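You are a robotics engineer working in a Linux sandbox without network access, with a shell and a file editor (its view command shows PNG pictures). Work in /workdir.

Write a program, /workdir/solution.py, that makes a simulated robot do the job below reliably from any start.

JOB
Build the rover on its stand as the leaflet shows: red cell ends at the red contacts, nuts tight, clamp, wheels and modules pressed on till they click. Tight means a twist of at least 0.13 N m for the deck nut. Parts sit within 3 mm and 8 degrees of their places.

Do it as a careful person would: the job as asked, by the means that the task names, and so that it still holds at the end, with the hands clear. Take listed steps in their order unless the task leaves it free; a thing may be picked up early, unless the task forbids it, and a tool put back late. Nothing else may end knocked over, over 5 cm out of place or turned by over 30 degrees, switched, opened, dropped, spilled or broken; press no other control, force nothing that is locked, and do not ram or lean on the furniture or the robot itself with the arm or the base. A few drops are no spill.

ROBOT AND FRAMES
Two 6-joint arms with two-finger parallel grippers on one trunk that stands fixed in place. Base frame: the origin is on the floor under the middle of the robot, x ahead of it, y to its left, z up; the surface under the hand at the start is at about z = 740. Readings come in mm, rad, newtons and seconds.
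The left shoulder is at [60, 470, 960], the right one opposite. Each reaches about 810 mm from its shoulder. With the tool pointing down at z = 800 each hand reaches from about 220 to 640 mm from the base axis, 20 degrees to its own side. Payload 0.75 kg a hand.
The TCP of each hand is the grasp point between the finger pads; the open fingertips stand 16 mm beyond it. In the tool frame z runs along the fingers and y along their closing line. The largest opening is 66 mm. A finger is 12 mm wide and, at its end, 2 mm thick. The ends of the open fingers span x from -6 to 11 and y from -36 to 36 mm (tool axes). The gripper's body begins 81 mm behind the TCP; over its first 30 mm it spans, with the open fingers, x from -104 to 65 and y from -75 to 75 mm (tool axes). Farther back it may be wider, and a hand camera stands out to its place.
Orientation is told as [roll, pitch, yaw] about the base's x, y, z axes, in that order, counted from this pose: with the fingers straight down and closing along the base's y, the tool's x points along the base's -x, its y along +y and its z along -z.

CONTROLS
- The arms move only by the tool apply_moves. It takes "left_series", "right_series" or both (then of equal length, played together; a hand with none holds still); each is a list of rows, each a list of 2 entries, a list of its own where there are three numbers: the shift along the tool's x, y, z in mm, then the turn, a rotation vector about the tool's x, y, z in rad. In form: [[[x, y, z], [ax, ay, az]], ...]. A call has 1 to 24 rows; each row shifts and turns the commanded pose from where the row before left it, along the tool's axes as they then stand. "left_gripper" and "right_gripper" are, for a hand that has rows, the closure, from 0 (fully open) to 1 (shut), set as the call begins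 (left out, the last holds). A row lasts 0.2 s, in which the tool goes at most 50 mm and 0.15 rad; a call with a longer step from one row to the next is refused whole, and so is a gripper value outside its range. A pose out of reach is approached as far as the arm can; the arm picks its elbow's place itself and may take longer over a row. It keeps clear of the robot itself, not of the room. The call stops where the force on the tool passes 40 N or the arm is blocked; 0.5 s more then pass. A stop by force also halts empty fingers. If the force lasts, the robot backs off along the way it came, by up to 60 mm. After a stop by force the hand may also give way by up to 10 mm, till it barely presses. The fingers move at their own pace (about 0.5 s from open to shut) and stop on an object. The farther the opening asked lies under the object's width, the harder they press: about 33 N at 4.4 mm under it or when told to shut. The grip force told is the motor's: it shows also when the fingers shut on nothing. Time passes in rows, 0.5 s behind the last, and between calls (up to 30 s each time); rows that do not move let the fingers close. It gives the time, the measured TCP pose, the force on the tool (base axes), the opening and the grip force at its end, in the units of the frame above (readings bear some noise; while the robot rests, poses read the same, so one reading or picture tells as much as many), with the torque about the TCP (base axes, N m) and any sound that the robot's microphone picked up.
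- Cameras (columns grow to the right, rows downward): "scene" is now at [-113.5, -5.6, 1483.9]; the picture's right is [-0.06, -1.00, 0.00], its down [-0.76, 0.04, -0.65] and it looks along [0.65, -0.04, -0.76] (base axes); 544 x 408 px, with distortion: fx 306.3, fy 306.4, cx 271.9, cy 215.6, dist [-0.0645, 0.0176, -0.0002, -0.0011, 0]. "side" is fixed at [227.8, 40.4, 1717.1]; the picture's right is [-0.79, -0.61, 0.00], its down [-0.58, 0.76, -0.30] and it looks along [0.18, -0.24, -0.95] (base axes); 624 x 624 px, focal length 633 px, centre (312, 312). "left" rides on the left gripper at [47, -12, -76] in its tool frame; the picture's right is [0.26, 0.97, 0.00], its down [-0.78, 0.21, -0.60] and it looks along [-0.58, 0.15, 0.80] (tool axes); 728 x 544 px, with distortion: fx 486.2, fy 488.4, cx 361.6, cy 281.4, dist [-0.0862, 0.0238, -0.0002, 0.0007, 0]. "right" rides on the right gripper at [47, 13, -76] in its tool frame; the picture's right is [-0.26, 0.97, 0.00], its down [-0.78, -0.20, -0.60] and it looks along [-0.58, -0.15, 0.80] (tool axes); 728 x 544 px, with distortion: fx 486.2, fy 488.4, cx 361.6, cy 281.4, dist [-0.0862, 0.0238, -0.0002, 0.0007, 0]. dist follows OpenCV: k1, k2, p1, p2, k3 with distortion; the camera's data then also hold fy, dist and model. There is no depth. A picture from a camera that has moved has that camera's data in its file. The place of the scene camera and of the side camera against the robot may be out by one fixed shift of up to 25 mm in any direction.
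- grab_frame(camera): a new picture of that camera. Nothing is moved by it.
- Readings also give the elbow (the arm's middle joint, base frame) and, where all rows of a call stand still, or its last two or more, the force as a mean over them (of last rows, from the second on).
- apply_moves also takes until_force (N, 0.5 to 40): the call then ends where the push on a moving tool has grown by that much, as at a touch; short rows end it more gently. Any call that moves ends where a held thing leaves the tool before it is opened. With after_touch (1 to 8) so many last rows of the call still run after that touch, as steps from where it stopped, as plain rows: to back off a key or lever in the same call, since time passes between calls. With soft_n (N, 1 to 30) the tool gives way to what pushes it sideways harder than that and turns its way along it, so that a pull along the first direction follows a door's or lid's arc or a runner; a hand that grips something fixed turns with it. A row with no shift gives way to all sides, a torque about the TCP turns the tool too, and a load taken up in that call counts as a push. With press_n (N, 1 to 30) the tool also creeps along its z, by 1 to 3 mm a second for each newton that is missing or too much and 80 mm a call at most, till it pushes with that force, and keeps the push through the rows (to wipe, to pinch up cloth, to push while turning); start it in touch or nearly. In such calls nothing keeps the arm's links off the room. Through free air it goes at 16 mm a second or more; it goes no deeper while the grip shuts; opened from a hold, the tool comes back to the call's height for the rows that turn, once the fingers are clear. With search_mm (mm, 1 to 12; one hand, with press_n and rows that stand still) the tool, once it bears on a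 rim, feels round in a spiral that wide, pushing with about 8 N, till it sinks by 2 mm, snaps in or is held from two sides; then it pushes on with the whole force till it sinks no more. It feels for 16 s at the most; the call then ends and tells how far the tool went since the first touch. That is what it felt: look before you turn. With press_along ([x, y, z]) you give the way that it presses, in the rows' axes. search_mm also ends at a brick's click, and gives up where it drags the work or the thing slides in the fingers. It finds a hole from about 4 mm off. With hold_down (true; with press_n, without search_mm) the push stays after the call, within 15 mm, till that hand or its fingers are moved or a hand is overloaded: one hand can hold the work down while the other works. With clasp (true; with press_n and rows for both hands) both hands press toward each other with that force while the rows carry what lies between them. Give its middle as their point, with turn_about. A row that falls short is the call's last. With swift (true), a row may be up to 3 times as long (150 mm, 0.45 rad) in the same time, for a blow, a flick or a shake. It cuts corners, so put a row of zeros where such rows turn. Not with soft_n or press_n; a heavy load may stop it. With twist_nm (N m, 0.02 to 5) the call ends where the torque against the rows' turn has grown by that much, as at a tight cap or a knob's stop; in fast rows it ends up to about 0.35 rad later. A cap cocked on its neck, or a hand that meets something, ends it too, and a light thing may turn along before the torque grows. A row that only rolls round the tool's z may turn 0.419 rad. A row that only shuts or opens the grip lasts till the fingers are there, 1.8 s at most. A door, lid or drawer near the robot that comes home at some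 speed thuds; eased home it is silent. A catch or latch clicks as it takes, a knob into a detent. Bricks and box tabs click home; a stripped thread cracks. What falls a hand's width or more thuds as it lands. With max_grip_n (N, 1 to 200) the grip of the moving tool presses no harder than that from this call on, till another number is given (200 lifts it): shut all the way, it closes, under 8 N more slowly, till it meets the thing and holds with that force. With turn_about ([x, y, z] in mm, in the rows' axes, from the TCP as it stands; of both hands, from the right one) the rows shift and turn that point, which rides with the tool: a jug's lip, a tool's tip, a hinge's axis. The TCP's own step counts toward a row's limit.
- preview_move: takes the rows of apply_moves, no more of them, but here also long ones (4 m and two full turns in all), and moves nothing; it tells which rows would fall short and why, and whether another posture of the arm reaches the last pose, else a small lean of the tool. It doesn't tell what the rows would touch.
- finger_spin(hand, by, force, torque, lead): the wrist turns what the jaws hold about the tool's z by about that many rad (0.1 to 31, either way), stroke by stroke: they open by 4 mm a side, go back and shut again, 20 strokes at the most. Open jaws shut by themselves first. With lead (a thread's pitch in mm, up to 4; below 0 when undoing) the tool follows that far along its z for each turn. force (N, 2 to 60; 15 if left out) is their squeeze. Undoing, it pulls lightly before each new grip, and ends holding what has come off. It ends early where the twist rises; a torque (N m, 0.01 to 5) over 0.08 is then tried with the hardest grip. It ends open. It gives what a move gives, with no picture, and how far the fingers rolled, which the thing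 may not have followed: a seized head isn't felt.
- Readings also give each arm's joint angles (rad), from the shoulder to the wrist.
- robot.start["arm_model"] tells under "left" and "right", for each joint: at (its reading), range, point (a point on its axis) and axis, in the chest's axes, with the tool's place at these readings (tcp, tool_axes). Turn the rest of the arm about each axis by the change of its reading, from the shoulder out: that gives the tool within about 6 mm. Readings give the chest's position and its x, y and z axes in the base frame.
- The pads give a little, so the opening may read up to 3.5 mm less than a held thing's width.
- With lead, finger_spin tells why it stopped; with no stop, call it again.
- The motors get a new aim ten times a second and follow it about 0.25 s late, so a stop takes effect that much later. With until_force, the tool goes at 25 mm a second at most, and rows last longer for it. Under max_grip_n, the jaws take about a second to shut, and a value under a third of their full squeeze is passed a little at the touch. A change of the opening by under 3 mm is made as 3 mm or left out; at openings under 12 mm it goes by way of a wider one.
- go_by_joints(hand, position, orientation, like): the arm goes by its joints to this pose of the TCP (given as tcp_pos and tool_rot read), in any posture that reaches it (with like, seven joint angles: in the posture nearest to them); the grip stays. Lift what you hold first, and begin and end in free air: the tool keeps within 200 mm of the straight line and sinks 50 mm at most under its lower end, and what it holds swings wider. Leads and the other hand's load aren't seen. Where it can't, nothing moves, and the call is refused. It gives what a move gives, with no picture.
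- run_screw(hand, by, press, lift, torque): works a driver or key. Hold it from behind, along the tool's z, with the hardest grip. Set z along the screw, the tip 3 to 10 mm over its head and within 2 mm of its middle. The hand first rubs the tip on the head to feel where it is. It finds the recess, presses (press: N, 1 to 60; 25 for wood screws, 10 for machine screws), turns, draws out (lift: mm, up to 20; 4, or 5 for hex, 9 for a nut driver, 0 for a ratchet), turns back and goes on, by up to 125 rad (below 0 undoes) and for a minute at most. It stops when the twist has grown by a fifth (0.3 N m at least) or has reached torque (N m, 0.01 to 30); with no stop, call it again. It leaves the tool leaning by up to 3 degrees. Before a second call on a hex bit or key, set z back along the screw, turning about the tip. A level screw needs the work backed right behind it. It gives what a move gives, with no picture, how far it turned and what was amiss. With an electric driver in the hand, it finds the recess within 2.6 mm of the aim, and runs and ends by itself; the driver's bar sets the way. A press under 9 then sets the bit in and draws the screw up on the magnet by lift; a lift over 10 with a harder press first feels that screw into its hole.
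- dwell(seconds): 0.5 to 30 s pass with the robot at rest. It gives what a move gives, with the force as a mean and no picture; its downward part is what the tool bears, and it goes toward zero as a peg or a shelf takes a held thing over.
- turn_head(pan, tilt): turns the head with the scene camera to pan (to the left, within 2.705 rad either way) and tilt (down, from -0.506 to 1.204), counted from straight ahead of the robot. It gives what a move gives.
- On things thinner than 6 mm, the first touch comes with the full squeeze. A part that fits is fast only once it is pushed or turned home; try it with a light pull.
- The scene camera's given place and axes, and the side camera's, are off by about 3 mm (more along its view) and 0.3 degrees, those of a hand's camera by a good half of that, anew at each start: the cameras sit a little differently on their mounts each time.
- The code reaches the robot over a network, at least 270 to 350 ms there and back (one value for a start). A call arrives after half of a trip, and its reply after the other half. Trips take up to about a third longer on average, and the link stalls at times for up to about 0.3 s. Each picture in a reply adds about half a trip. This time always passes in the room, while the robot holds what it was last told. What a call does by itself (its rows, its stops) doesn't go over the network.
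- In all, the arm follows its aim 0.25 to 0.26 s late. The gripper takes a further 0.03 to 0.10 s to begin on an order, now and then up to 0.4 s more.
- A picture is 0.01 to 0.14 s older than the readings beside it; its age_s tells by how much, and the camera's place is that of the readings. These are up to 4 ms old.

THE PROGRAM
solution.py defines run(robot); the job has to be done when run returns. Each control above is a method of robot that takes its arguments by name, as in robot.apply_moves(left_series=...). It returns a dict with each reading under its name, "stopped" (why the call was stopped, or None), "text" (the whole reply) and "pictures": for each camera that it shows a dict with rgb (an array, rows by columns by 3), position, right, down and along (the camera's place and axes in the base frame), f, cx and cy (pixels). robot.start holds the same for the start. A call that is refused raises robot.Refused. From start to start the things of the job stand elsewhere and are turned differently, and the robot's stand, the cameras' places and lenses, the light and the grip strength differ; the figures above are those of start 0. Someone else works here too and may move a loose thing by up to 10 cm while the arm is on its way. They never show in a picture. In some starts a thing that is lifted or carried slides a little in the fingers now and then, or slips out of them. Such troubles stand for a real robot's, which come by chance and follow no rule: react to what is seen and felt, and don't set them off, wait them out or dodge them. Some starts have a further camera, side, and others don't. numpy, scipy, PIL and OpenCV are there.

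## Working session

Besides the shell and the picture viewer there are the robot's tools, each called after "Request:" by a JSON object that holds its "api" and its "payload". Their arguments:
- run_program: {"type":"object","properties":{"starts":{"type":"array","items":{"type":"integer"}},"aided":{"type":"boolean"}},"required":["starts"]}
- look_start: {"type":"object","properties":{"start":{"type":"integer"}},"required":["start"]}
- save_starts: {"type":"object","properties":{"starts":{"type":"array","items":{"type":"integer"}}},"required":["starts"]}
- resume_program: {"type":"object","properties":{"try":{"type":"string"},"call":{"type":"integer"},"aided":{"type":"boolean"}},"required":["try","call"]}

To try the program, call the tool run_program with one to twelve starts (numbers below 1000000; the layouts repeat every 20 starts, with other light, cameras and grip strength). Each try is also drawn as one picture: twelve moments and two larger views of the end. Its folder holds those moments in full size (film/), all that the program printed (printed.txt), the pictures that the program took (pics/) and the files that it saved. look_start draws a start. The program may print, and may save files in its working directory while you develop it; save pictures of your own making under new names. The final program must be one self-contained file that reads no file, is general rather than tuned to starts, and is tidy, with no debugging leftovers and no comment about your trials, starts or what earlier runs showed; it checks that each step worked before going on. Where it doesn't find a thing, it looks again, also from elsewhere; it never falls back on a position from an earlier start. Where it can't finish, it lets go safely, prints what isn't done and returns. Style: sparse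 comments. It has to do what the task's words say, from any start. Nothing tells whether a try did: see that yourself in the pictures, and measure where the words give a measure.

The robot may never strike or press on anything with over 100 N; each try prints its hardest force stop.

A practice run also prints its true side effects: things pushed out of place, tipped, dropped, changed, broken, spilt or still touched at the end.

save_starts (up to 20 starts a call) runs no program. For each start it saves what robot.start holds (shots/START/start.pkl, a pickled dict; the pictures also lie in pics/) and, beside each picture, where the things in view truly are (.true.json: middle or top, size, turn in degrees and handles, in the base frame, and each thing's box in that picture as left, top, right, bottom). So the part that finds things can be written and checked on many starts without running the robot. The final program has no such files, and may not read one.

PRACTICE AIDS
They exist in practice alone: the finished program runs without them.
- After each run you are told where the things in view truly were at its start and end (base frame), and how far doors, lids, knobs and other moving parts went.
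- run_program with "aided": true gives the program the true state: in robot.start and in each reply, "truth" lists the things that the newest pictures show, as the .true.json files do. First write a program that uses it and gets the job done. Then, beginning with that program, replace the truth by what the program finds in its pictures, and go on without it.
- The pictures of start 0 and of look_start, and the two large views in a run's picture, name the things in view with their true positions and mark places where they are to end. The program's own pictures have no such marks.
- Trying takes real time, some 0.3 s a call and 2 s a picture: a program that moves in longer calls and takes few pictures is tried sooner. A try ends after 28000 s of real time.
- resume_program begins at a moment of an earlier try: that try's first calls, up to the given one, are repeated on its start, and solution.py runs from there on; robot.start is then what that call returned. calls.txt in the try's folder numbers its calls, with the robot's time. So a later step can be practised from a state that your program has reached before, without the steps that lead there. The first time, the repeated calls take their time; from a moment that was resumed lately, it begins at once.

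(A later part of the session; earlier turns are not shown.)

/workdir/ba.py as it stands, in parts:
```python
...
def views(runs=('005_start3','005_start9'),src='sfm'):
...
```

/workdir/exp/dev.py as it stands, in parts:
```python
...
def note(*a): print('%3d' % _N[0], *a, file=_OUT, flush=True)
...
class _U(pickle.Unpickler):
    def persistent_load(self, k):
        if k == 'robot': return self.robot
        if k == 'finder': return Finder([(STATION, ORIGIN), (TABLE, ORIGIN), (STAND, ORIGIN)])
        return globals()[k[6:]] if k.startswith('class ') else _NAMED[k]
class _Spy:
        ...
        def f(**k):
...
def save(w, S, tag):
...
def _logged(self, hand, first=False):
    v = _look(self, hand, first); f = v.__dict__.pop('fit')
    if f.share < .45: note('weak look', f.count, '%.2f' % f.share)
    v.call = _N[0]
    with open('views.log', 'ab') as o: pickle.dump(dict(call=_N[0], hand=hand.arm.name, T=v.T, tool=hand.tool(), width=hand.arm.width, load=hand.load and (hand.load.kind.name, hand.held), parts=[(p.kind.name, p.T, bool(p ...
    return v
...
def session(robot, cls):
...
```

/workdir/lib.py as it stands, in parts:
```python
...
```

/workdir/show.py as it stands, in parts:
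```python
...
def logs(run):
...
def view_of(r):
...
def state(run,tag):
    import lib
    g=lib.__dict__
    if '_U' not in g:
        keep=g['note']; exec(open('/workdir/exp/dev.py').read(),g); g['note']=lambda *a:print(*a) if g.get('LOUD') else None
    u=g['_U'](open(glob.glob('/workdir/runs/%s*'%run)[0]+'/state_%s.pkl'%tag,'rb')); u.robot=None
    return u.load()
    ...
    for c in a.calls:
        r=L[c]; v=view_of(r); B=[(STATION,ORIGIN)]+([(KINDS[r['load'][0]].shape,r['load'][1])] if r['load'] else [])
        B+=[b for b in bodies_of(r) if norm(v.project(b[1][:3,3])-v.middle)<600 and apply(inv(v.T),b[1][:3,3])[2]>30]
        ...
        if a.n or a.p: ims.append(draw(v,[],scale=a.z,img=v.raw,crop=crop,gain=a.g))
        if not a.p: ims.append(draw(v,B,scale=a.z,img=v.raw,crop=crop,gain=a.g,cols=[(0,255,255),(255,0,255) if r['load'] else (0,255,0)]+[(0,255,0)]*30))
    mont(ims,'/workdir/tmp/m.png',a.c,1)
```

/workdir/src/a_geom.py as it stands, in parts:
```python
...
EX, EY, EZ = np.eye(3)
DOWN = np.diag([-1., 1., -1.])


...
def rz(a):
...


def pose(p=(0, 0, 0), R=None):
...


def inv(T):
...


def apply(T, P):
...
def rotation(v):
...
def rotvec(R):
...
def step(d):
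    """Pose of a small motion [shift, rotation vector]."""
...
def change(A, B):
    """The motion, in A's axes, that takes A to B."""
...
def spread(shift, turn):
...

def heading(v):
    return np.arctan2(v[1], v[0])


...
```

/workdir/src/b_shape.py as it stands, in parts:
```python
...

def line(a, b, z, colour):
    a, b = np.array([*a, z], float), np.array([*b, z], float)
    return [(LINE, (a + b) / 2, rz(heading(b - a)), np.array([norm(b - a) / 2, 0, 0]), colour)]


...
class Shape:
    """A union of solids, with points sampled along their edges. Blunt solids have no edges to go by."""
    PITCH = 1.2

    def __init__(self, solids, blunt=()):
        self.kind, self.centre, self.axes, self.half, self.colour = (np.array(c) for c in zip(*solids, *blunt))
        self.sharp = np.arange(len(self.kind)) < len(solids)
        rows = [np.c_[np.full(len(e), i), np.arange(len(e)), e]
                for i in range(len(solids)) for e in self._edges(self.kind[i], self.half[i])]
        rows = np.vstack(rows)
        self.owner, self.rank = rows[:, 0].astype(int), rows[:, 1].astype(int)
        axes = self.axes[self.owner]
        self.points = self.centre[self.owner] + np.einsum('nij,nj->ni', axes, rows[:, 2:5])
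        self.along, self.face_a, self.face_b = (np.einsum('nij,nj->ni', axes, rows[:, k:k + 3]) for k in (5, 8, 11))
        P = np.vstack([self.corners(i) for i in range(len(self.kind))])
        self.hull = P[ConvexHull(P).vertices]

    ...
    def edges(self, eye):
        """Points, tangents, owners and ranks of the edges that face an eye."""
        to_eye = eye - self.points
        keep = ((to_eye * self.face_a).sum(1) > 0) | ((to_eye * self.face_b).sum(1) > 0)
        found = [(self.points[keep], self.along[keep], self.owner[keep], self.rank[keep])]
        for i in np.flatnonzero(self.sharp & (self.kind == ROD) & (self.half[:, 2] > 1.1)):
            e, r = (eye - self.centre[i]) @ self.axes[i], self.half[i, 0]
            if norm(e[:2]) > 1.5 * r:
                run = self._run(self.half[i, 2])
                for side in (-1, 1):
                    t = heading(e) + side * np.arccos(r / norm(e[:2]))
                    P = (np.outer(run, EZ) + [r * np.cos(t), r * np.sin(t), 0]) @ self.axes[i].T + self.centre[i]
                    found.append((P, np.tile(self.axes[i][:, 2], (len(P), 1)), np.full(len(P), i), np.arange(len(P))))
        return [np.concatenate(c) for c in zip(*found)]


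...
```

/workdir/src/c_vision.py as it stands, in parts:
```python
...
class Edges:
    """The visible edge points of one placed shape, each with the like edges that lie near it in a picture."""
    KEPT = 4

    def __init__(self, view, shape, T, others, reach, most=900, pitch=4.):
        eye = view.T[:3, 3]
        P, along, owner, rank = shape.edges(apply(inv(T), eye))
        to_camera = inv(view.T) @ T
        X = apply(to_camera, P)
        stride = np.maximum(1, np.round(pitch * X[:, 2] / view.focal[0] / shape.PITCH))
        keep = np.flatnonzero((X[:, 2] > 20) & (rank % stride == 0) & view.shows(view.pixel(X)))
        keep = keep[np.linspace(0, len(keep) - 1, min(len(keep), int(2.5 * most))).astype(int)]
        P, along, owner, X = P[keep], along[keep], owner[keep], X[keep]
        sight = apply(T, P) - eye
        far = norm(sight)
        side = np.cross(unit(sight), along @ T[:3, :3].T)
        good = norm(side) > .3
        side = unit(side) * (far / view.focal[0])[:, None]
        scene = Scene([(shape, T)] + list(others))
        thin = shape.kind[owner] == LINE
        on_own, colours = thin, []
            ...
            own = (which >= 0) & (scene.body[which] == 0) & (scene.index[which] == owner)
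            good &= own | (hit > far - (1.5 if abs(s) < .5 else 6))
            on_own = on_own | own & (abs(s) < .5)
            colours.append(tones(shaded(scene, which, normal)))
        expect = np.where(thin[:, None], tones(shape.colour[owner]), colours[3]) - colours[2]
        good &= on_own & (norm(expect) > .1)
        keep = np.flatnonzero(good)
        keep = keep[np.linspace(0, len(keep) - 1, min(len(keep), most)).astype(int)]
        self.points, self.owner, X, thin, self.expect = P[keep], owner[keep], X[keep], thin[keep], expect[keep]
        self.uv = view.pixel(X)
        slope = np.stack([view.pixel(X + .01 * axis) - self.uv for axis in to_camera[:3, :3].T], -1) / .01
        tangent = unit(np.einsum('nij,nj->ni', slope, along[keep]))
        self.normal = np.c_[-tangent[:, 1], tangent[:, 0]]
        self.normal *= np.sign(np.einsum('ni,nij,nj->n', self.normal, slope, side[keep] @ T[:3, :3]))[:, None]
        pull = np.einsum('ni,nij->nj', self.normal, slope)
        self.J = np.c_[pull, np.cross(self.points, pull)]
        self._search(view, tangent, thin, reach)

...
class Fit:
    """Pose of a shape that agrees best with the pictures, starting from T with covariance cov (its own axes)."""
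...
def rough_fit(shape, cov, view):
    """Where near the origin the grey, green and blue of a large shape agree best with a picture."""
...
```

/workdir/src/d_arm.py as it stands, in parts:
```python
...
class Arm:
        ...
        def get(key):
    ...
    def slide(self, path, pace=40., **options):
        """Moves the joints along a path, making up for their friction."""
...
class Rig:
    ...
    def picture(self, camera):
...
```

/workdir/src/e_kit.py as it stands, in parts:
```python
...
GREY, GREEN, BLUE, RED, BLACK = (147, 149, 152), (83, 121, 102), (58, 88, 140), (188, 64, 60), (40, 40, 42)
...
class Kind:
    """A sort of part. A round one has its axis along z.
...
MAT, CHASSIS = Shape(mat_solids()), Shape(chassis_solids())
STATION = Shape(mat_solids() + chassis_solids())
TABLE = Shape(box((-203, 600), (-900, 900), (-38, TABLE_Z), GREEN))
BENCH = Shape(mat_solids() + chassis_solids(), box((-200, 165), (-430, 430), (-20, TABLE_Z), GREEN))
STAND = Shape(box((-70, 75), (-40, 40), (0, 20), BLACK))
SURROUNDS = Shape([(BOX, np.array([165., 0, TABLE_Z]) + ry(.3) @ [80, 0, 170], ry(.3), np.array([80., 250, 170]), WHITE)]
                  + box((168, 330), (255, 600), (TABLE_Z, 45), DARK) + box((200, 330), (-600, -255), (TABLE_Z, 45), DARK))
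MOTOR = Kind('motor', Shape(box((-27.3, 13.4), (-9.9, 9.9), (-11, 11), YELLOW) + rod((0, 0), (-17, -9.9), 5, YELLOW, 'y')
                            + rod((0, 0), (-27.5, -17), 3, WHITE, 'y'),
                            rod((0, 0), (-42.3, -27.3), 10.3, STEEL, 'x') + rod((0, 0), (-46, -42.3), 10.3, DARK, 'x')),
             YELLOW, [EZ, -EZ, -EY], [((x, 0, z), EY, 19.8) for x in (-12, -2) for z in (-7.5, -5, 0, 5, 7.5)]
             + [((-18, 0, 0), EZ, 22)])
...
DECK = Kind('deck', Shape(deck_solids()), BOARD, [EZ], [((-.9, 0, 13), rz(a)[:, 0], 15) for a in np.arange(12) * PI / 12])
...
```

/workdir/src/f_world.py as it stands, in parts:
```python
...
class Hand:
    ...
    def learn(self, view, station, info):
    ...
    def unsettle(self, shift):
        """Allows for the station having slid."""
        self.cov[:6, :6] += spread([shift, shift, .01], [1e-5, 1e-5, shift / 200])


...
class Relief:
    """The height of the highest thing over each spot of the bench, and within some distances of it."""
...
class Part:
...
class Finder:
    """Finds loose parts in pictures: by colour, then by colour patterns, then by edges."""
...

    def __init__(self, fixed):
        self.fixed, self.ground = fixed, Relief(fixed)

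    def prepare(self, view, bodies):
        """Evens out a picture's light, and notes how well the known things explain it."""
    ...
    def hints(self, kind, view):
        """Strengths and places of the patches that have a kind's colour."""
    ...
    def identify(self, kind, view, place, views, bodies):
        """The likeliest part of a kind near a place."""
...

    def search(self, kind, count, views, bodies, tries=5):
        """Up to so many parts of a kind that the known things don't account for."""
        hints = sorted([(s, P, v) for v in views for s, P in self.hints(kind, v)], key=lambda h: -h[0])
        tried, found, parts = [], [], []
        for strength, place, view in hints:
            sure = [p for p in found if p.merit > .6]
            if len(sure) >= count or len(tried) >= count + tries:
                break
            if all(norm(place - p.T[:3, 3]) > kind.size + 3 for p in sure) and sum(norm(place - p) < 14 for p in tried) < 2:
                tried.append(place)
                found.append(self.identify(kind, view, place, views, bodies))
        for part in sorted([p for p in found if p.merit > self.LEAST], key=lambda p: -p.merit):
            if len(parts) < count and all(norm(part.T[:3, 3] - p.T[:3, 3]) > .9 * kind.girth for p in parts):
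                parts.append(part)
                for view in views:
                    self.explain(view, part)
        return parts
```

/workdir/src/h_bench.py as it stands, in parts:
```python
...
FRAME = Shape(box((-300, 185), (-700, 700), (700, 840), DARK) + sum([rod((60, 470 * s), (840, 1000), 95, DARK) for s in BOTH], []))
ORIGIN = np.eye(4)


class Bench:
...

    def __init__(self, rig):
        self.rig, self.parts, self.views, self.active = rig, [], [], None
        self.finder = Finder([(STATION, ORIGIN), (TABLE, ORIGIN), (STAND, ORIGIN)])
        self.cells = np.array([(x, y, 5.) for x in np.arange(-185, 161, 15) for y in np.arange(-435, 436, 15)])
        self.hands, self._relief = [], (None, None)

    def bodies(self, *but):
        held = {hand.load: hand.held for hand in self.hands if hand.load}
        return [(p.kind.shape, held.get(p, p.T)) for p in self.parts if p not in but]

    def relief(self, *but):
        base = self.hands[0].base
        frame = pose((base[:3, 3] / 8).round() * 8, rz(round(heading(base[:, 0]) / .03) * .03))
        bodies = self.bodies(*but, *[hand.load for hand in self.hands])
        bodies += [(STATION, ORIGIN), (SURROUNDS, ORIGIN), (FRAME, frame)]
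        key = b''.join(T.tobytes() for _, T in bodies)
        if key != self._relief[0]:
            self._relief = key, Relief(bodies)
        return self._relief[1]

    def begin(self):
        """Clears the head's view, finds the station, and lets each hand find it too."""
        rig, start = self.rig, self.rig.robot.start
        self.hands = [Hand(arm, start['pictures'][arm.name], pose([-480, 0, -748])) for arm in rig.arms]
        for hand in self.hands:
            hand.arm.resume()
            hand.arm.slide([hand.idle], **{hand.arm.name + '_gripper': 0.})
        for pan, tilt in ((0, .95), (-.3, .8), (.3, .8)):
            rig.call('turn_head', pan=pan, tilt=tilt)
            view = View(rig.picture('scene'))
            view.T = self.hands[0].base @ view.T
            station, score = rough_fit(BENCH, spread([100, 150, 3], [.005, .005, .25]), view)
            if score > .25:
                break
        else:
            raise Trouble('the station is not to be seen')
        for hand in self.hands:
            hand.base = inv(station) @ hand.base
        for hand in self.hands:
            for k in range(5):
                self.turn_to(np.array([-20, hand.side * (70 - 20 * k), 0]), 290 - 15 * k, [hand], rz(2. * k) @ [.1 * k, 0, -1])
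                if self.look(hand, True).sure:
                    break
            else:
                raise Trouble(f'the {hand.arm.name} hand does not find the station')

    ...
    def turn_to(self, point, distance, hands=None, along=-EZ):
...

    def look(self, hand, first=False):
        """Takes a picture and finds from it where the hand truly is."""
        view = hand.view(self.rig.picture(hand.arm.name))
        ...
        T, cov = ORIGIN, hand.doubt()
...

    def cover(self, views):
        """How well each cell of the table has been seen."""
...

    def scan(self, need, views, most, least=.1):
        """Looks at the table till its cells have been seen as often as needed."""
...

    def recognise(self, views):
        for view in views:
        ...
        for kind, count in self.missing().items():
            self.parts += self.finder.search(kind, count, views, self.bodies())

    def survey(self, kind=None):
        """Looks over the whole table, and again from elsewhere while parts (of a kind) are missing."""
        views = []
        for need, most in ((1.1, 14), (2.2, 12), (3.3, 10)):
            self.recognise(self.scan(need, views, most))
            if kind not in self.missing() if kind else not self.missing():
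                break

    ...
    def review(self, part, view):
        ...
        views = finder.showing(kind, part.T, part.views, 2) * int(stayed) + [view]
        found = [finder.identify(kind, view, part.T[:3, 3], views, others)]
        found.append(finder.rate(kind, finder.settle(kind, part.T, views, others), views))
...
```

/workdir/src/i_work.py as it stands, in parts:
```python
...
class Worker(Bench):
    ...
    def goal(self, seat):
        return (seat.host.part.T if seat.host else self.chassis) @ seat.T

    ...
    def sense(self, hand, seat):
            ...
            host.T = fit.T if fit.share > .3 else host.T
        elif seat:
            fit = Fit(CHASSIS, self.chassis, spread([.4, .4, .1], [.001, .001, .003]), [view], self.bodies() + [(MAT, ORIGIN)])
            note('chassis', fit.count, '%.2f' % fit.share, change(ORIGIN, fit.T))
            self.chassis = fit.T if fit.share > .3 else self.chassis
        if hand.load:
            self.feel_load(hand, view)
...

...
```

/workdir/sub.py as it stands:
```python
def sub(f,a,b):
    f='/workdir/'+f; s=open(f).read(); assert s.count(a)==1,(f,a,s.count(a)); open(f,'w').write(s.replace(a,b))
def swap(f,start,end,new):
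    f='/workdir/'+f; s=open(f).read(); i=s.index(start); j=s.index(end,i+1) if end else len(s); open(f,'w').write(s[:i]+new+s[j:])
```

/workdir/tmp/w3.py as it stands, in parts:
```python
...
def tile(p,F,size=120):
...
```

```bash
cd /workdir && grep -A12 "DONE motor" runs/017_start9/out.txt | tail -9; head -4 runs/017_start9/out.txt;  sed -n '/saved 1 /,$p' runs/017_start31/out.txt | cut -c1-190
```

```text
    if w.bring(S[i]): break
       ~~~~~~~^^^^^^
  File "solution.py", line 1836, in bring
    hand, g, part.T, place, final = plan_carry(self.hands, self.relief(part), part.kind, part.T, goal,
                                    ~~~~~~~~~~^^^^^^^^^^^^^^^^^^^^^^^^^^^^^^^^^^^^^^^^^^^^^^^^^^^^^^^^
                                               seat.way * (seat.entry + 24))
                                               ^^^^^^^^^^^^^^^^^^^^^^^^^^^^^
  File "solution.py", line 1352, in plan_carry
    raise Trouble(f'no way to bring the {kind.name} to its place')
 69 deck 0.82 [ 22.02 275.38  14.45] [-0.  0.  1.]
 69 motor 1.14 [   1.28 -140.18   10.08] [-0.01 -0.01  1.  ]
 69 motor 0.26 [103.95 144.86   0.83] [0. 0. 1.]
 69 cell 1.01 [ 65.04 150.14   8.98] [ 1. -0. -0.]
109 == saved 1 call 109 real 111 cpu 27
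109 plan clamp right True (np.float64(2.311420610633999), 0) [ 0.21 -0.27 -0.94] [ 0.    0.34 -0.94] [44.21  0.06 51.12] [ -0.    22.23 -12.97]
112 review clamp True 0.76 [ 0.05 -0.13  0.02  0.   -0.   -0.  ]
114 weak look 629 0.44
114 review clamp True 0.99 [-0.21  0.05  0.25  0.   -0.04  0.  ]
119 at grasp [-0.31  0.05  0.58  0.   -0.    0.  ] [-4.1 -4.4  0.6]
120 width 13.3 14.1
124 chassis 654 0.54 [ 0.04  0.    0.04  0.   -0.   -0.  ]
124 load 80 0.45 0.84 [ 0.85  0.01 -0.41  2.42  5.84  1.61] [ 1.02 -0.2  -0.87 52.12  4.24 21.49]
127 chassis 463 0.51 [ 0.02  0.01  0.04  0.   -0.   -0.  ]
127 load 79 0.79 0.80 [-0.02 -0.06  0.05  1.37 -0.92  0.64] [-0.01 -0.07  0.02  4.43 -2.33  1.63]
128   in 10.0 7.83 [-1.19 -0.32  0.  ] [2.3 1.4 4. ]
129   in 7.7 9.10 [-0.11 -0.37  0.  ] [-4.5 -4.3  0.4]
130   in 5.5 7.10 [0.44 0.43 0.  ] [-4.1 -4.8  1.8]
131   in 3.0 4.14 [0.39 0.37 0.  ] [-4.2 -1.6  1.3]
132   push 2.0 2.85 [-0.23  0.26  0.  ] [ 7.   7.4 -1.1] []
133   push 0.0 3.11 [-0.03  0.43  0.  ] [2.7 2.9 0.3] []
134   push 5.0 1.99 [0.34 0.68 0.  ] [1.5 1.1 9.4] []
135   push 5.0 2.02 [0.28 0.62 0.  ] [-1.9 -2.5  6.9] []
136   push 10.0 1.60 [0.45 0.83 0.  ] [ 3.1  3.9 15.4] []
137   push 15.0 0.70 [0.51 0.3  0.  ] [ 1.5 -0.4 16.8] ['heard: snap']
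138   push 15.0 0.33 [0.61 0.17 0.  ] [ 2.2  1.7 18.4] ['heard: snap']
139   push 20.0 0.25 [0.56 0.29 0.  ] [ 5.2  4.2 26.9] ['heard: snap']
140   push 25.0 0.21 [0.62 0.16 0.  ] [ 1.9  1.9 27.8] ['heard: snap']
141 chassis 362 0.46 [ 0.04 -0.11 -0.02  0.   -0.   -0.  ]
141 load 79 0.78 0.79 [ 0.11 -0.08 -0.01  2.23  2.23 -2.51] [ 0.12 -0.05  0.09  5.77 11.72 -2.15]
141 seated (np.float64(0.35563979955749403), array([-0.28, -0.27,  0.  ]))
146 chassis 849 0.51 [-0.14 -0.08 -0.01  0.   -0.   -0.  ]
146 inspect (179, np.float64(0.8), array([-0.19,  0.  , -0.07, -0.82,  1.04, -2.29])) (131, np.float64(0.81), array([ -0.23,   0.  ,  -0.34,   3.76, -11.81,  -2.35]))
146 DONE clamp
146 == saved 2 call 146 real 155 cpu 29
146 plan wheel right True (np.float64(0.30551416905739676), 0) [-0.    0.34 -0.94] [ 0.    0.34 -0.94] [ 43.87 -65.27  35.  ] [-8.27  0.   -6.52]
148 review wheel True 0.11 [-0.3  -0.08 -0.03  0.   -0.    0.  ]
149 MOVED the wheel had moved
149 plan wheel right True (np.float64(0.30350215916352513), 0) [ 0.   -0.34 -0.94] [ 0.    0.34 -0.94] [ 43.87 -65.27  35.  ] [ 8.27  0.   -6.52]
151 review wheel True 0.22 [ 0.12 -2.2   0.11 -0.01  0.    0.  ]
153 review wheel True 0.35 [ 0.05  0.03 -0.04 -0.   -0.   -0.  ]
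160 at grasp [-0.92  0.2  -0.19  0.   -0.   -0.  ] [-1.8 -4.5  1.1]
161 width 50.3 50.5
165 chassis 133 0.29 [ 0.08 -0.1  -0.02  0.   -0.   -0.  ]
165 load 190 0.49 0.48 [ 0.16 -0.39 -0.18  0.3   6.45 -0.81] [ 0.19 -0.36 -0.2   0.47  7.52 -1.26]
168 weak look 523 0.43
168 chassis 327 0.18 [-0.34 -0.53 -0.01  0.   -0.    0.  ]
168 load 191 0.53 0.53 [ 0.18 -0.35 -0.25  0.41  7.52 -1.11] [ 0.21 -0.33 -0.3   0.55  7.86 -1.49]
169   in 14.5 13.97 [ 0.76  0.   -0.  ] [-3.7 -3.2  0.9]
170   in 12.2 12.93 [-0.14  0.    0.01] [-1.9 -1.9  0.4]
171   in 10.0 9.76 [-1.01  0.    0.01] [-4.4 -3.3  1.1]
172   in 7.5 8.85 [-0.03  0.   -0.23] [-4.4 -3.9  0.6]
173   push 2.0 8.24 [1.75 0.   0.08] [ 4.1  0.9 -3.4] ['heard: snap']
175   push 0.0 8.43 [ 2.1   0.   -0.48] [-3.6 -4.4  1.3] ['heard: snap']
176   push 4.0 8.29 [ 2.68  0.   -0.35] [-4.3 -6.6  1.8] ['heard: snap']
177   push 8.0 8.24 [ 3.47  0.   -0.05] [ -5.6 -10.2   2.1] ['heard: snap']
178   push 12.0 8.05 [4.25 0.   0.31] [ -9.2 -14.    1.2] ['heard: snap']
179   push 16.0 7.91 [5.42 0.   0.85] [-10.7 -17.3   1.1] ['heard: snap']
180   push 20.0 7.68 [6.08 0.   0.77] [-14.8 -21.9   1.9] ['heard: snap']
181 weak look 530 0.42
181 chassis 339 0.14 [ 0.09 -0.02 -0.02  0.   -0.    0.  ]
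181 load 181 0.54 0.54 [ 0.16 -0.37 -0.29  0.45  6.84 -1.22] [ 0.19 -0.36 -0.34  0.51  7.08 -1.37]
181 seated (np.float64(9.649242898918871), array([5.61, 0.  , 0.46]))
186 chassis 512 0.33 [ 0.53 -0.43 -0.05  0.   -0.    0.01]
186 inspect (197, np.float64(0.02), array([-0.02,  0.08, -0.25,  0.45,  0.58,  0.  ])) (117, np.float64(0.72), array([ -8.72,   4.29, -11.15,  -6.51,   2.43,  -0.02]))
186 FAILED wheel
186 == saved 3 call 186 real 199 cpu 32
186 plan wheel left True (np.float64(0.29634506462485477), 0) [-0.   -0.34 -0.94] [ 0.   -0.34 -0.94] [44.28 64.91 35.02] [ 8.27  0.   -6.52]
189 review wheel True 0.08 [ 0.02  0.04  0.02 -0.    0.    0.  ]
190 MOVED the wheel had moved
190 plan wheel left True (np.float64(0.29081843453088707), 0) [ 0.    0.34 -0.94] [ 0.   -0.34 -0.94] [44.28 64.91 35.02] [ 8.27  0.   -6.52]
192 review wheel True 0.24 [0.08 0.18 0.06 0.   0.   0.  ]
194 review wheel True 0.38 [ 0.07  1.25 -0.06 -0.   -0.   -0.  ]
200 at grasp [ 0.44  0.04  0.31 -0.01 -0.01 -0.01] [ 1.4 -1.4  0.8]
201 width 50.3 50.5
205 chassis 141 0.34 [ 0.35 -0.03 -0.05  0.   -0.    0.01]
205 load 225 0.49 0.52 [-0.3   1.04  0.77 -0.87 42.15  2.35] [-0.43  1.03  1.11 -0.99 45.66  2.69]
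208 chassis 323 0.17 [ 0.34 -0.08 -0.02  0.   -0.    0.01]
208 load 228 0.51 0.54 [-0.23  1.12  0.78 -0.55 44.61  1.47] [-0.34  1.07  1.1  -0.7  48.71  1.89]
209   in 14.5 15.04 [0.27 0.   0.08] [-4.4  2.9  0.8]
210   in 12.2 12.06 [-0.06  0.    0.13] [-3.   3.2  1.1]
211   in 10.0 10.53 [-0.28  0.    0.16] [-3.9  3.4  0.1]
212   in 7.5 9.58 [0.06 0.   0.05] [-5.8  4.8  1.1]
213   push 2.0 9.14 [ 0.38  0.   -0.06] [ 2.8 -0.4  0.5] ['heard: snap']
214   push 2.0 9.03 [0.5  0.   0.04] [-0.1  2.1 -1.6] ['heard: snap']
215   push 2.0 9.01 [ 0.85  0.   -0.04] [-3.1  3.1  1.2] ['heard: snap']
216   push 2.0 8.96 [ 0.99  0.   -0.12] [1.6 0.7 0.1] ['heard: snap']
217   push 2.0 9.16 [0.27 0.   0.8 ] [ 0.7  1.2 -2. ] ['heard: snap']
218   push 2.0 9.20 [ 0.96  0.   -2.66] [-3.4  4.2  0.9] ['heard: snap']
219 chassis 338 0.23 [ 0.22 -0.11 -0.04  0.   -0.    0.  ]
219 load 207 0.54 0.58 [-0.31  1.12  0.84 -0.82 43.3   2.22] [-0.42  1.1   1.18 -0.78 47.99  2.09]
220   push 2.0 9.42 [-1.95  0.   -2.35] [ 5.2 -2.6 -3. ] ['heard: snap']
221   push 2.0 9.44 [2.39 0.   1.08] [-5.2  6.5  0.4] ['heard: snap']
222   push 2.0 9.19 [ 1.59  0.   -1.09] [ 2.8 -1.6  0.9] ['heard: snap']
223   push 2.0 9.32 [-0.62  0.   -0.43] [ 0.7  2.4 -1.8] ['heard: snap']
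224   push 2.0 9.38 [ 1.81  0.   -0.63] [-5.   5.3  1.3] ['heard: snap']
225   push 2.0 9.30 [ 1.22  0.   -1.11] [ 4.6 -2.4 -1.7] ['heard: snap']
226   push 2.0 9.40 [0.96 0.   0.33] [ 0.5  0.7 -3.1] ['heard: snap']
227   push 2.0 9.23 [ 1.88  0.   -1.89] [-0.5  0.9  1.9] ['heard: snap']
228   push 2.0 9.22 [-2.04  0.   -3.22] [ 3.9 -2.4 -3.3] ['heard: snap']
229   push 2.0 9.45 [2.06 0.   0.98] [-2.9  2.6 -1.3] ['heard: snap']
230 chassis 353 0.25 [ 0.24 -0.07 -0.04  0.   -0.    0.  ]
230 load 211 0.51 0.56 [-0.33  1.15  0.86 -0.78 43.54  2.12] [-0.45  1.12  1.24 -0.81 48.71  2.19]
230 seated (np.float64(10.240965375277781), array([3.16, 0.  , 0.83]))
235 chassis 560 0.36 [ 0.12 -0.04 -0.02  0.   -0.   -0.  ]
235 inspect (133, np.float64(0.02), array([ 0.  ,  0.01,  0.05, -0.  ,  0.02, -0.  ])) (116, np.float64(0.45), array([ -2.94,  -3.97, -10.44,  20.21,  27.98,   0.04]))
235 FAILED wheel
235 == saved 4 call 235 real 248 cpu 35
235 plan cell left True (np.float64(0.8672256529939515), 0) [-0.    0.17 -0.98] [-0.   -0.17 -0.98] [-20.91  -0.05  33.06] [12.23  0.   -5.51]
237 review cell True 0.46 [-0.12 -0.03  0.09 -0.    0.    0.  ]
239 review cell True 0.36 [-0.    0.05 -0.08  0.   -0.   -0.  ]
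244 at grasp [ 0.19  0.35 -0.64 -0.   -0.   -0.  ] [-0.7  0.3  1.1]
245 width 17.0 18
247   >> apply_moves stopped in row 1 (left hand): the held thing left the tool; the commanded pose is now the measured one []
247 Traceback (most recent call last):
  File "solution.py", line 1922, in run
    if w.bring(S[i]): break
       ~~~~~~~^^^^^^
  File "solution.py", line 1845, in bring
    self.insert(hand, seat)
    ~~~~~~~~~~~^^^^^^^^^^^^
  File "solution.py", line 1786, in insert
    self.go(hand, self.over(hand, seat, seat.entry + 24), 35.)
    ~~~~~~~^^^^^^^^^^^^^^^^^^^^^^^^^^^^^^^^^^^^^^^^^^^^^^^^^^^
  File "solution.py", line 1488, in go
    hand.arm.slide(plan_route(hand, self.relief(), tool), pace)
    ~~~~~~~~~~~~~~^^^^^^^^^^^^^^^^^^^^^^^^^^^^^^^^^^^^^^^^^^^^^
  File "solution.py", line 669, in slide
    self.send(orders, pace, **options)
    ~~~~~~~~~^^^^^^^^^^^^^^^^^^^^^^^^^
  File "solution.py", line 663, in send
    raise Stopped(reply['stopped'])
<run_path>.Stopped: stopped in row 1 (left hand): the held thing left the tool; the commanded pose is now the measured one
```

```bash
cd /workdir && ./py show.py 017_start31 153 168 181 186 208 235
```

```text
(no output)
```

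View /workdir/tmp/m.png

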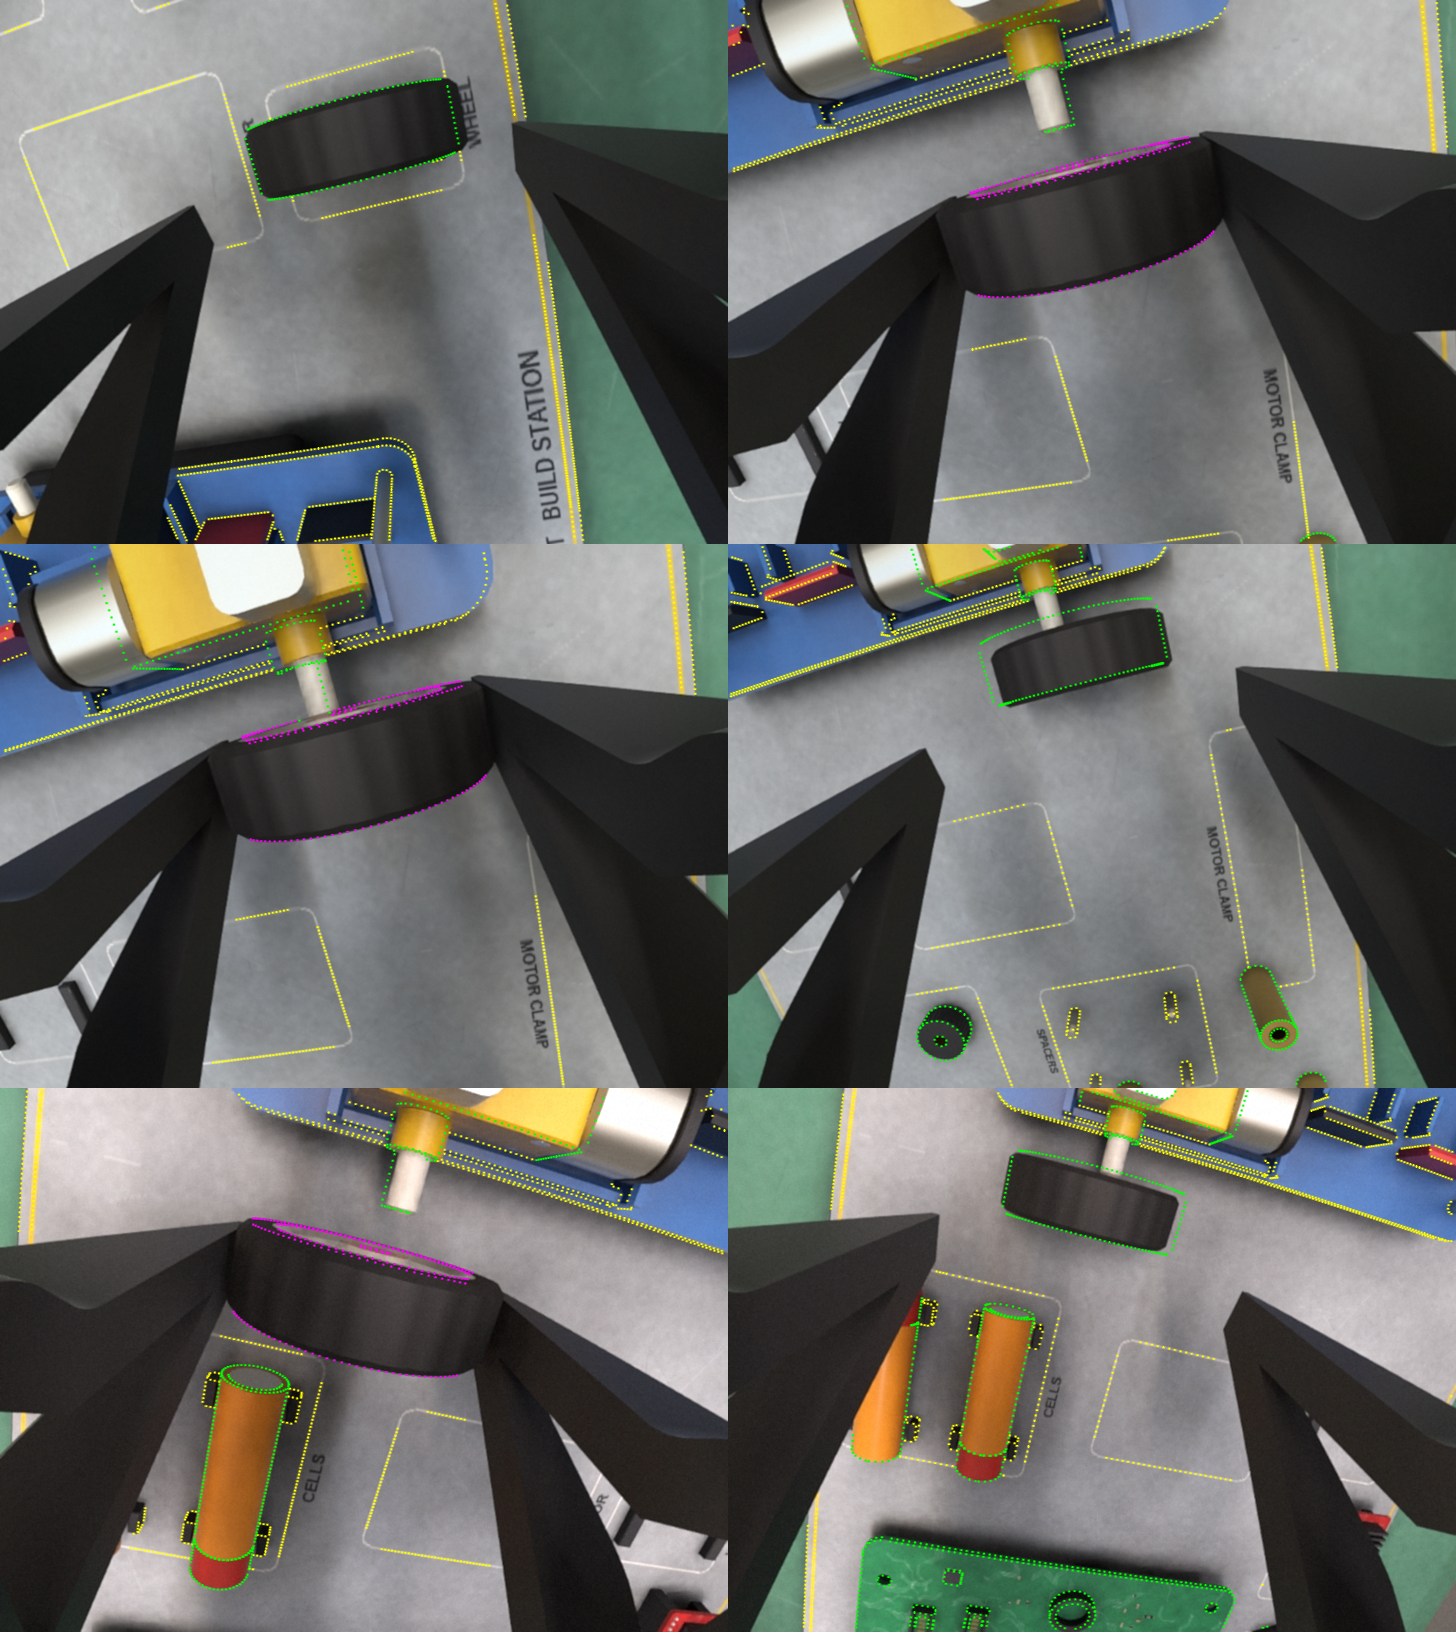

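```bash
cd /workdir && cat > tmp/a3.py <<'EOF'
from show import *
L=logs(sys.argv[1]); V=[view_of(r) for c,r in L.items() if not r['parts']]
print(len(V))
F=Finder([(STATION, ORIGIN), (TABLE, ORIGIN), (STAND, ORIGIN)])
for v in V: F.prepare(v,[])
B=[p.body for p in F.search(DECK,1,V,[])]
idn=F.identify
def loud(kind,view,place,views,bodies):
    p=idn(kind,view,place,views,bodies); print(place,V.index(view),'->',p.T[:3,3],p.T[2,:3],'%.2f'%p.merit); return p
F.identify=loud
print(sorted([(round(float(s),2), P.round(), V.index(v)) for v in V for s, P in F.hints(MOTOR, v)], key=lambda h: -h[0])[:25])
F.search(MOTOR,2,V,B)
EOF
./py tmp/a3.py 017_start9
```

```text
16
[(1.75, array([ -9., 137.,  18.]), 1), (1.64, array([  -4., -139.,   18.]), 1), (1.55, array([ -5., 141.,  18.]), 0), (1.49, array([  -5., -141.,   18.]), 11), (1.14, array([ 63., 148.,  18.]), 8), (1.14, array([106., 155.,  18.]), 12), (1.14, array([ 67., 143.,  18.]), 12), (1.13, array([101., 151.,  18.]), 8), (1.05, array([ 65., 145.,  18.]), 10), (1.03, array([104., 153.,  18.]), 10), (1.0, array([ 62., 145.,  18.]), 0), (0.97, array([ 99., 153.,  18.]), 0), (0.54, array([ -16., -139.,   18.]), 3), (0.34, array([  87., -215.,   18.]), 11), (0.31, array([ 126., -213.,   18.]), 4), (0.22, array([  -8., -358.,   10.]), 5), (0.21, array([  88., -216.,   18.]), 4)]
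[ -8.71 137.44  18.  ] 1 -> [  1.1  140.17  10.76] [ 0. -0. -1.] 0.74
[  -4.05 -139.45   18.  ] 1 -> [   1.13 -140.06   10.88] [ 0. -0.  1.] 0.92
```

```bash
cd /workdir && cat > tmp/e.py <<'EOF'
from sub import *
# bevels
sub('src/b_shape.py','''    """A union of solids, with points sampled along their edges. Blunt solids have no edges to go by."""
    PITCH = 1.2

    def __init__(self, solids, blunt=()):
''','''    """A union of solids, with points sampled along their bevelled edges. Blunt solids have no edges to go by."""
    PITCH = 1.2

    def __init__(self, solids, blunt=(), bevel=0.):
''')
sub('src/b_shape.py','''        axes = self.axes[self.owner]
''','''        axes, self.bevel = self.axes[self.owner], np.minimum(bevel, .3 * self.half.min(1))[self.owner]
''')
sub('src/b_shape.py','''        """Points, tangents, owners and ranks of the edges that face an eye."""
        to_eye = eye - self.points
        keep = ((to_eye * self.face_a).sum(1) > 0) | ((to_eye * self.face_b).sum(1) > 0)
        found = [(self.points[keep], self.along[keep], self.owner[keep], self.rank[keep])]
''','''        """Points, tangents, owners and ranks of the edges that face an eye, and how their bevels shift them."""
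        a, b = (((eye - self.points) * face).sum(1) for face in (self.face_a, self.face_b))
        share = np.where(np.minimum(a, b) > 0, .5, (a > b) == (a + b > 0))[:, None]
        inset = -self.bevel[:, None] * (share * self.face_a + (1 - share) * self.face_b)
        found = [[column[np.maximum(a, b) > 0] for column in (self.points, self.along, self.owner, self.rank, inset)]]
''')
sub('src/b_shape.py','''                    found.append((P, np.tile(self.axes[i][:, 2], (len(P), 1)), np.full(len(P), i), np.arange(len(P))))''',
'''                    found.append((P, 0 * P + self.axes[i][:, 2], np.full(len(P), i), np.arange(len(P)), 0 * P))''')
sub('src/b_shape.py','''def line(a, b''','''def turned(solids, R):
    return [(kind, R @ centre, R @ axes, half, colour) for kind, centre, axes, half, colour in solids]


def line(a, b''')
sub('src/c_vision.py','P, along, owner, rank = shape','P, along, owner, rank, inset = shape')
sub('src/c_vision.py','P, along, owner, X = P[keep], along[keep], owner[keep], X[keep]','P, along, owner, inset = P[keep], along[keep], owner[keep], inset[keep]')
sub('src/c_vision.py','''        self.points, self.owner, X, thin, self.expect = P[keep], owner[keep], X[keep], thin[keep], expect[keep]
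        self.uv''','''        self.points, self.owner, thin, self.expect = (P + inset)[keep], owner[keep], thin[keep], expect[keep]
        X = apply(to_camera, self.points)
        self.uv''')
sub('src/c_vision.py','''        pull = np.einsum('ni,nij->nj', self.normal, slope)
''','''        coarse = np.maximum(1, self.FINEST * view.focal[0] / X[:, 2:])
        pull = np.einsum('ni,nij->nj', self.normal / coarse, slope)
        self.normal *= coarse
''')
sub('src/c_vision.py','    KEPT = 4\n','    KEPT, FINEST = 4, .28\n')

# loose chassis
swap('src/h_bench.py','    def look(self','    def cover(','''    def track(self, shape, T, cov, slip, view, others):
        """Fits a thing that mostly stays put but may have slid; tells also whether it has."""
        fit = Fit(shape, T, cov, [view], others)
        if fit.share < .5 and fit.count > 80:
            slid = Fit(shape, T, cov + slip, [view], others)
            if slid.share > max(.33, 1.25 * fit.share):
                return slid, True
        return fit, False

    def look(self, hand, first=False):
        """Takes a picture and finds from it where the hand truly is, and the chassis, which has play on its stand."""
        view = hand.view(self.rig.picture(hand.arm.name))
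        others = self.bodies() + [(TABLE, ORIGIN), (STAND, ORIGIN)]
        if first:
            T = rough_fit(BENCH, hand.doubt(), view)[0]
            for _ in range(4):
                fit = Fit(STATION, T, hand.doubt() / 20, [view], others, tries=3000)
                T = fit.T
        else:
            fit, slid = self.track(MAT, ORIGIN, hand.doubt(), sliding(5, 200), view, others)
            for each in self.hands * slid:
                each.unsettle(5.)
        view.sure, view.fit = fit.share > (.42 if first else .3) and fit.count > 30, [fit]
        if view.sure:
            hand.learn(view, fit.T, fit.info * min(1, 120 / fit.count))
        if view.sure or not first:
            self.follow_chassis(hand, view)
        return view

    def follow_chassis(self, hand, view):
        chassis, doubt, play = self.chassis, hand.doubt(), sliding(.4, 70)
        others = self.bodies(chassis) + self.finder.fixed
        fit, slid = self.track(CHASSIS, chassis.T, doubt + play, sliding(2, 70), view, others)
        view.fit.append(fit)
        if fit.count > 40 and fit.share > .2:
            play = sliding(2, 70) if slid else play
            error = step(doubt @ np.linalg.solve(doubt + play, change(chassis.T, fit.T)))
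            info = fit.info * min(1, 120 / fit.count)
            hand.learn(view, error, info @ np.linalg.inv(np.eye(6) + play @ info))
            motion = inv(error) @ fit.T @ inv(chassis.T)
            for part in [chassis] + [p for p in self.parts if p.seat]:
                part.T = motion @ part.T

''')
sub('src/h_bench.py','''        self.finder = Finder([(STATION, ORIGIN), (TABLE, ORIGIN), (STAND, ORIGIN)])
''','''        self.finder, self.chassis = Finder(), Part(Kind('chassis', CHASSIS, BLUE, [EZ], []), ORIGIN)
''')
sub('src/h_bench.py','for p in self.parts if p not in but]','for p in self.parts + [self.chassis] if p not in but]')
sub('src/h_bench.py','''        bodies = self.bodies(*but, *[hand.load for hand in self.hands])
        bodies += [(STATION, ORIGIN), (SURROUNDS, ORIGIN), (FRAME, frame)]
''','''        bodies = [(shape, pose((T[:3, 3] * 2).round() / 2, rotation(rotvec(T[:3, :3]).round(2))))
                  for shape, T in self.bodies(*but, *[hand.load for hand in self.hands])]
        bodies += [(MAT, ORIGIN), (SURROUNDS, ORIGIN), (FRAME, frame)]
''')
sub('src/h_bench.py',"ORIGIN = np.eye(4)\n","")
sub('src/a_geom.py',"DOWN = np.diag([-1., 1., -1.])\n","DOWN, ORIGIN = np.diag([-1., 1., -1.]), np.eye(4)\n")
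sub('src/a_geom.py',"def heading(v):",'''def sliding(shift, lever):
    """Covariance of a level slide."""
    return spread([shift, shift, .01], [1e-5, 1e-5, shift / lever])


def heading(v):''')
sub('src/f_world.py',"spread([shift, shift, .01], [1e-5, 1e-5, shift / 200])","sliding(shift, 200)")
sub('src/f_world.py','''    def __init__(self, fixed):
        self.fixed, self.ground = fixed, Relief(fixed)
''','''    def __init__(self):
        self.fixed, self.ground = [(MAT, ORIGIN), (TABLE, ORIGIN), (STAND, ORIGIN)], Relief([(STATION, ORIGIN)])
''')
sub('src/f_world.py','def search(self, kind, count, views, bodies, tries=5):','def search(self, kind, count, views, bodies, least, tries=5):')
sub('src/f_world.py','[p for p in found if p.merit > self.LEAST]','[p for p in found if p.merit > least]')
sub('src/h_bench.py','''                if self.look(hand, True).sure:
                    break
''','''                view = self.look(hand, True)
                if view.sure:
                    self.views.append(view)
                    break
''')
sub('src/h_bench.py','def recognise(self, views):','def recognise(self, views, least=.4):')
sub('src/h_bench.py','count, views, self.bodies())','count, views, self.bodies(), least)')
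sub('src/h_bench.py','''        views = []
        for need, most in ((1.1, 14), (2.2, 12), (3.3, 10)):
            self.recognise(self.scan(need, views, most))
''','''        views, self.views = self.views, []
        for need, most, least in ((1.1, 18, .45), (2.2, 12, .33), (3.3, 10, .2)):
            self.recognise(self.scan(need, views, most), least)
''')
sub('src/h_bench.py','''        found = [finder.identify(''','''        for earlier in views[:-1]:
            finder.prepare(earlier, others)
        found = [finder.identify(''')
sub('src/i_work.py','''    def __init__(self, rig):
        super().__init__(rig)
        self.chassis = ORIGIN

''','')
sub('src/i_work.py','(seat.host.part.T if seat.host else self.chassis) @','(seat.host.part if seat.host else self.chassis).T @')
swap('src/i_work.py','        elif seat:\n','        if hand.load:','')
sub('exp/dev.py',"return Finder([(STATION, ORIGIN), (TABLE, ORIGIN), (STAND, ORIGIN)])","return Finder()")
sub('exp/dev.py',"""    if f.share < .45: note('weak look', f.count, '%.2f' % f.share)
""","""    if self.parts or f[0].share < .45: note('    look', *['%d %.2f' % (g.count, g.share) for g in f], change(ORIGIN, self.chassis.T) * [1, 1, 1, 1e3, 1e3, 1e3])
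""")
sub('exp/dev.py',"base=hand.base,","base=hand.base, chassis=self.chassis.T,")
sub('show.py',"B=[(STATION,ORIGIN)]+","B=[(MAT,ORIGIN),(CHASSIS,r.get('chassis',ORIGIN))]+")
sub('show.py',"cols=[(0,255,255),","cols=[(0,255,255),(0,255,255),")
EOF
./py tmp/e.py; cat > exp/r2.py <<'EOF'
def run(robot):
    try:
        w, S, cfg = session(robot, Worker)
        def photos(P, n, dist, tilt=.8):
            for k in range(n):
                try:
                    hand = w.turn_to(P, dist, along=rz(2.4 * k) @ [tilt * (k > 0) * (1 if k % 2 else 1.6), 0, -1]); w.look(hand)
                except Trouble as e: note('skip', e)
        for P in ((45, -25, 35), (45, 25, 35), (-40, -25, 35), (-40, 25, 35)): photos(np.array(P, float), 5, 150)
        done = []
        for p in sorted(w.parts, key=lambda p: p.T[1, 3]):
            if p.kind in done: continue
            done.append(p.kind); note('PHOTOS', p.kind.name)
            if p.kind is DECK:
                for x in (-45, 40): photos(p.T[:3, 3] + [x, 0, 0], 5, 150)
            else: photos(p.T[:3, 3], 7, 135)
        save(w, S, 'p')
    except Exception: note(traceback.format_exc())
EOF
python3 build.py exp/dev.py exp/r2.py
```

```text
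(no output)
```

Request:
{"api": "run_program", "payload": {"starts": [9,3], "aided": true}}

```text
start 9: the program ran to its end; ended at 625 s after 259 calls; force stops 0; side effects: none; picture: runs/018_start9/film.png
truly, at the start (base frame, mm): gear motor middle [396.0, 9.0, 759.0], turned 167.0 degrees; rover cell middle [476.0, 10.0, 757.0], turned 13.0 degrees; gear motor middle [396.0, -289.0, 759.0], turned 13.0 degrees; rover cell middle [516.0, 10.0, 757.0], turned -167.0 degrees; deck spacer middle [535.0, -352.0, 765.0], turned -50.0 degrees; deck spacer middle [421.0, -536.0, 757.0], turned 98.0 degrees; deck spacer middle [497.0, -356.0, 765.0], turned -162.0 degrees; deck spacer middle [398.0, -500.0, 757.0], turned -52.0 degrees; rover deck middle [433.0, 135.0, 772.0], turned -90.0 degrees; rover wheel middle [322.0, 2.0, 774.0], turned 69.0 degrees; rover wheel middle [322.0, -282.0, 774.0], turned 114.0 degrees; motor clamp middle [516.0, -281.0, 753.0], turned -49.0 degrees; deck nut middle [338.0, -389.0, 754.0], turned 6.0 degrees; deck nut middle [393.0, -408.0, 754.0], turned -38.0 degrees; deck nut middle [277.0, -333.0, 754.0], turned 11.0 degrees; deck nut middle [290.0, -409.0, 754.0], turned 85.0 degrees
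truly, at the end (base frame, mm): gear motor middle [396.0, 9.0, 759.0], turned 167.0 degrees; rover cell middle [476.0, 10.0, 757.0], turned 13.0 degrees; gear motor middle [396.0, -289.0, 759.0], turned 13.0 degrees; rover cell middle [516.0, 10.0, 757.0], turned -167.0 degrees; deck spacer middle [535.0, -352.0, 765.0], turned -50.0 degrees; deck spacer middle [421.0, -536.0, 757.0], turned 98.0 degrees; deck spacer middle [497.0, -356.0, 765.0], turned -162.0 degrees; deck spacer middle [398.0, -500.0, 757.0], turned -52.0 degrees; rover deck middle [433.0, 135.0, 772.0], turned -90.0 degrees; rover wheel middle [322.0, 2.0, 774.0], turned 69.0 degrees; rover wheel middle [322.0, -282.0, 774.0], turned 114.0 degrees; motor clamp middle [516.0, -281.0, 753.0], turned -49.0 degrees; deck nut middle [338.0, -389.0, 754.0], turned 6.0 degrees; deck nut middle [393.0, -408.0, 754.0], turned -38.0 degrees; deck nut middle [277.0, -333.0, 754.0], turned 11.0 degrees; deck nut middle [290.0, -409.0, 754.0], turned 85.0 degrees

start 3: the program ran to its end; ended at 599 s after 253 calls; force stops 0; side effects: none; picture: runs/018_start3/film.png
truly, at the start (base frame, mm): gear motor middle [396.0, 209.0, 759.0], turned 167.0 degrees; rover cell middle [476.0, 210.0, 757.0], turned 9.0 degrees; gear motor middle [396.0, -89.0, 759.0], turned 13.0 degrees; rover cell middle [516.0, 210.0, 757.0], turned -171.0 degrees; deck spacer middle [523.0, -176.0, 765.0], turned -88.0 degrees; deck spacer middle [374.0, -288.0, 765.0], turned -16.0 degrees; deck spacer middle [420.0, -155.0, 765.0], turned -90.0 degrees; deck spacer middle [398.0, -322.0, 757.0], turned -61.0 degrees; rover deck middle [433.0, 335.0, 772.0], turned -90.0 degrees; rover wheel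 middle [322.0, 202.0, 774.0], turned 73.0 degrees; rover wheel middle [322.0, -82.0, 774.0], turned 109.0 degrees; motor clamp middle [541.0, 17.0, 753.0], turned 85.0 degrees; deck nut middle [362.0, -150.0, 754.0], turned -90.0 degrees; deck nut middle [392.0, -221.0, 754.0], turned -97.0 degrees; deck nut middle [314.0, -150.0, 754.0], turned -90.0 degrees; deck nut middle [314.0, -200.0, 754.0], turned -90.0 degrees
truly, at the end (base frame, mm): gear motor middle [396.0, 209.0, 759.0], turned 167.0 degrees; rover cell middle [476.0, 210.0, 757.0], turned 9.0 degrees; gear motor middle [396.0, -89.0, 759.0], turned 13.0 degrees; rover cell middle [516.0, 210.0, 757.0], turned -171.0 degrees; deck spacer middle [523.0, -176.0, 765.0], turned -88.0 degrees; deck spacer middle [374.0, -288.0, 765.0], turned -16.0 degrees; deck spacer middle [420.0, -155.0, 765.0], turned -90.0 degrees; deck spacer middle [398.0, -322.0, 757.0], turned -61.0 degrees; rover deck middle [433.0, 335.0, 772.0], turned -90.0 degrees; rover wheel middle [322.0, 202.0, 774.0], turned 73.0 degrees; rover wheel middle [322.0, -82.0, 774.0], turned 109.0 degrees; motor clamp middle [541.0, 17.0, 753.0], turned 85.0 degrees; deck nut middle [362.0, -150.0, 754.0], turned -90.0 degrees; deck nut middle [392.0, -221.0, 754.0], turned -97.0 degrees; deck nut middle [314.0, -150.0, 754.0], turned -90.0 degrees; deck nut middle [314.0, -200.0, 754.0], turned -90.0 degrees
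```

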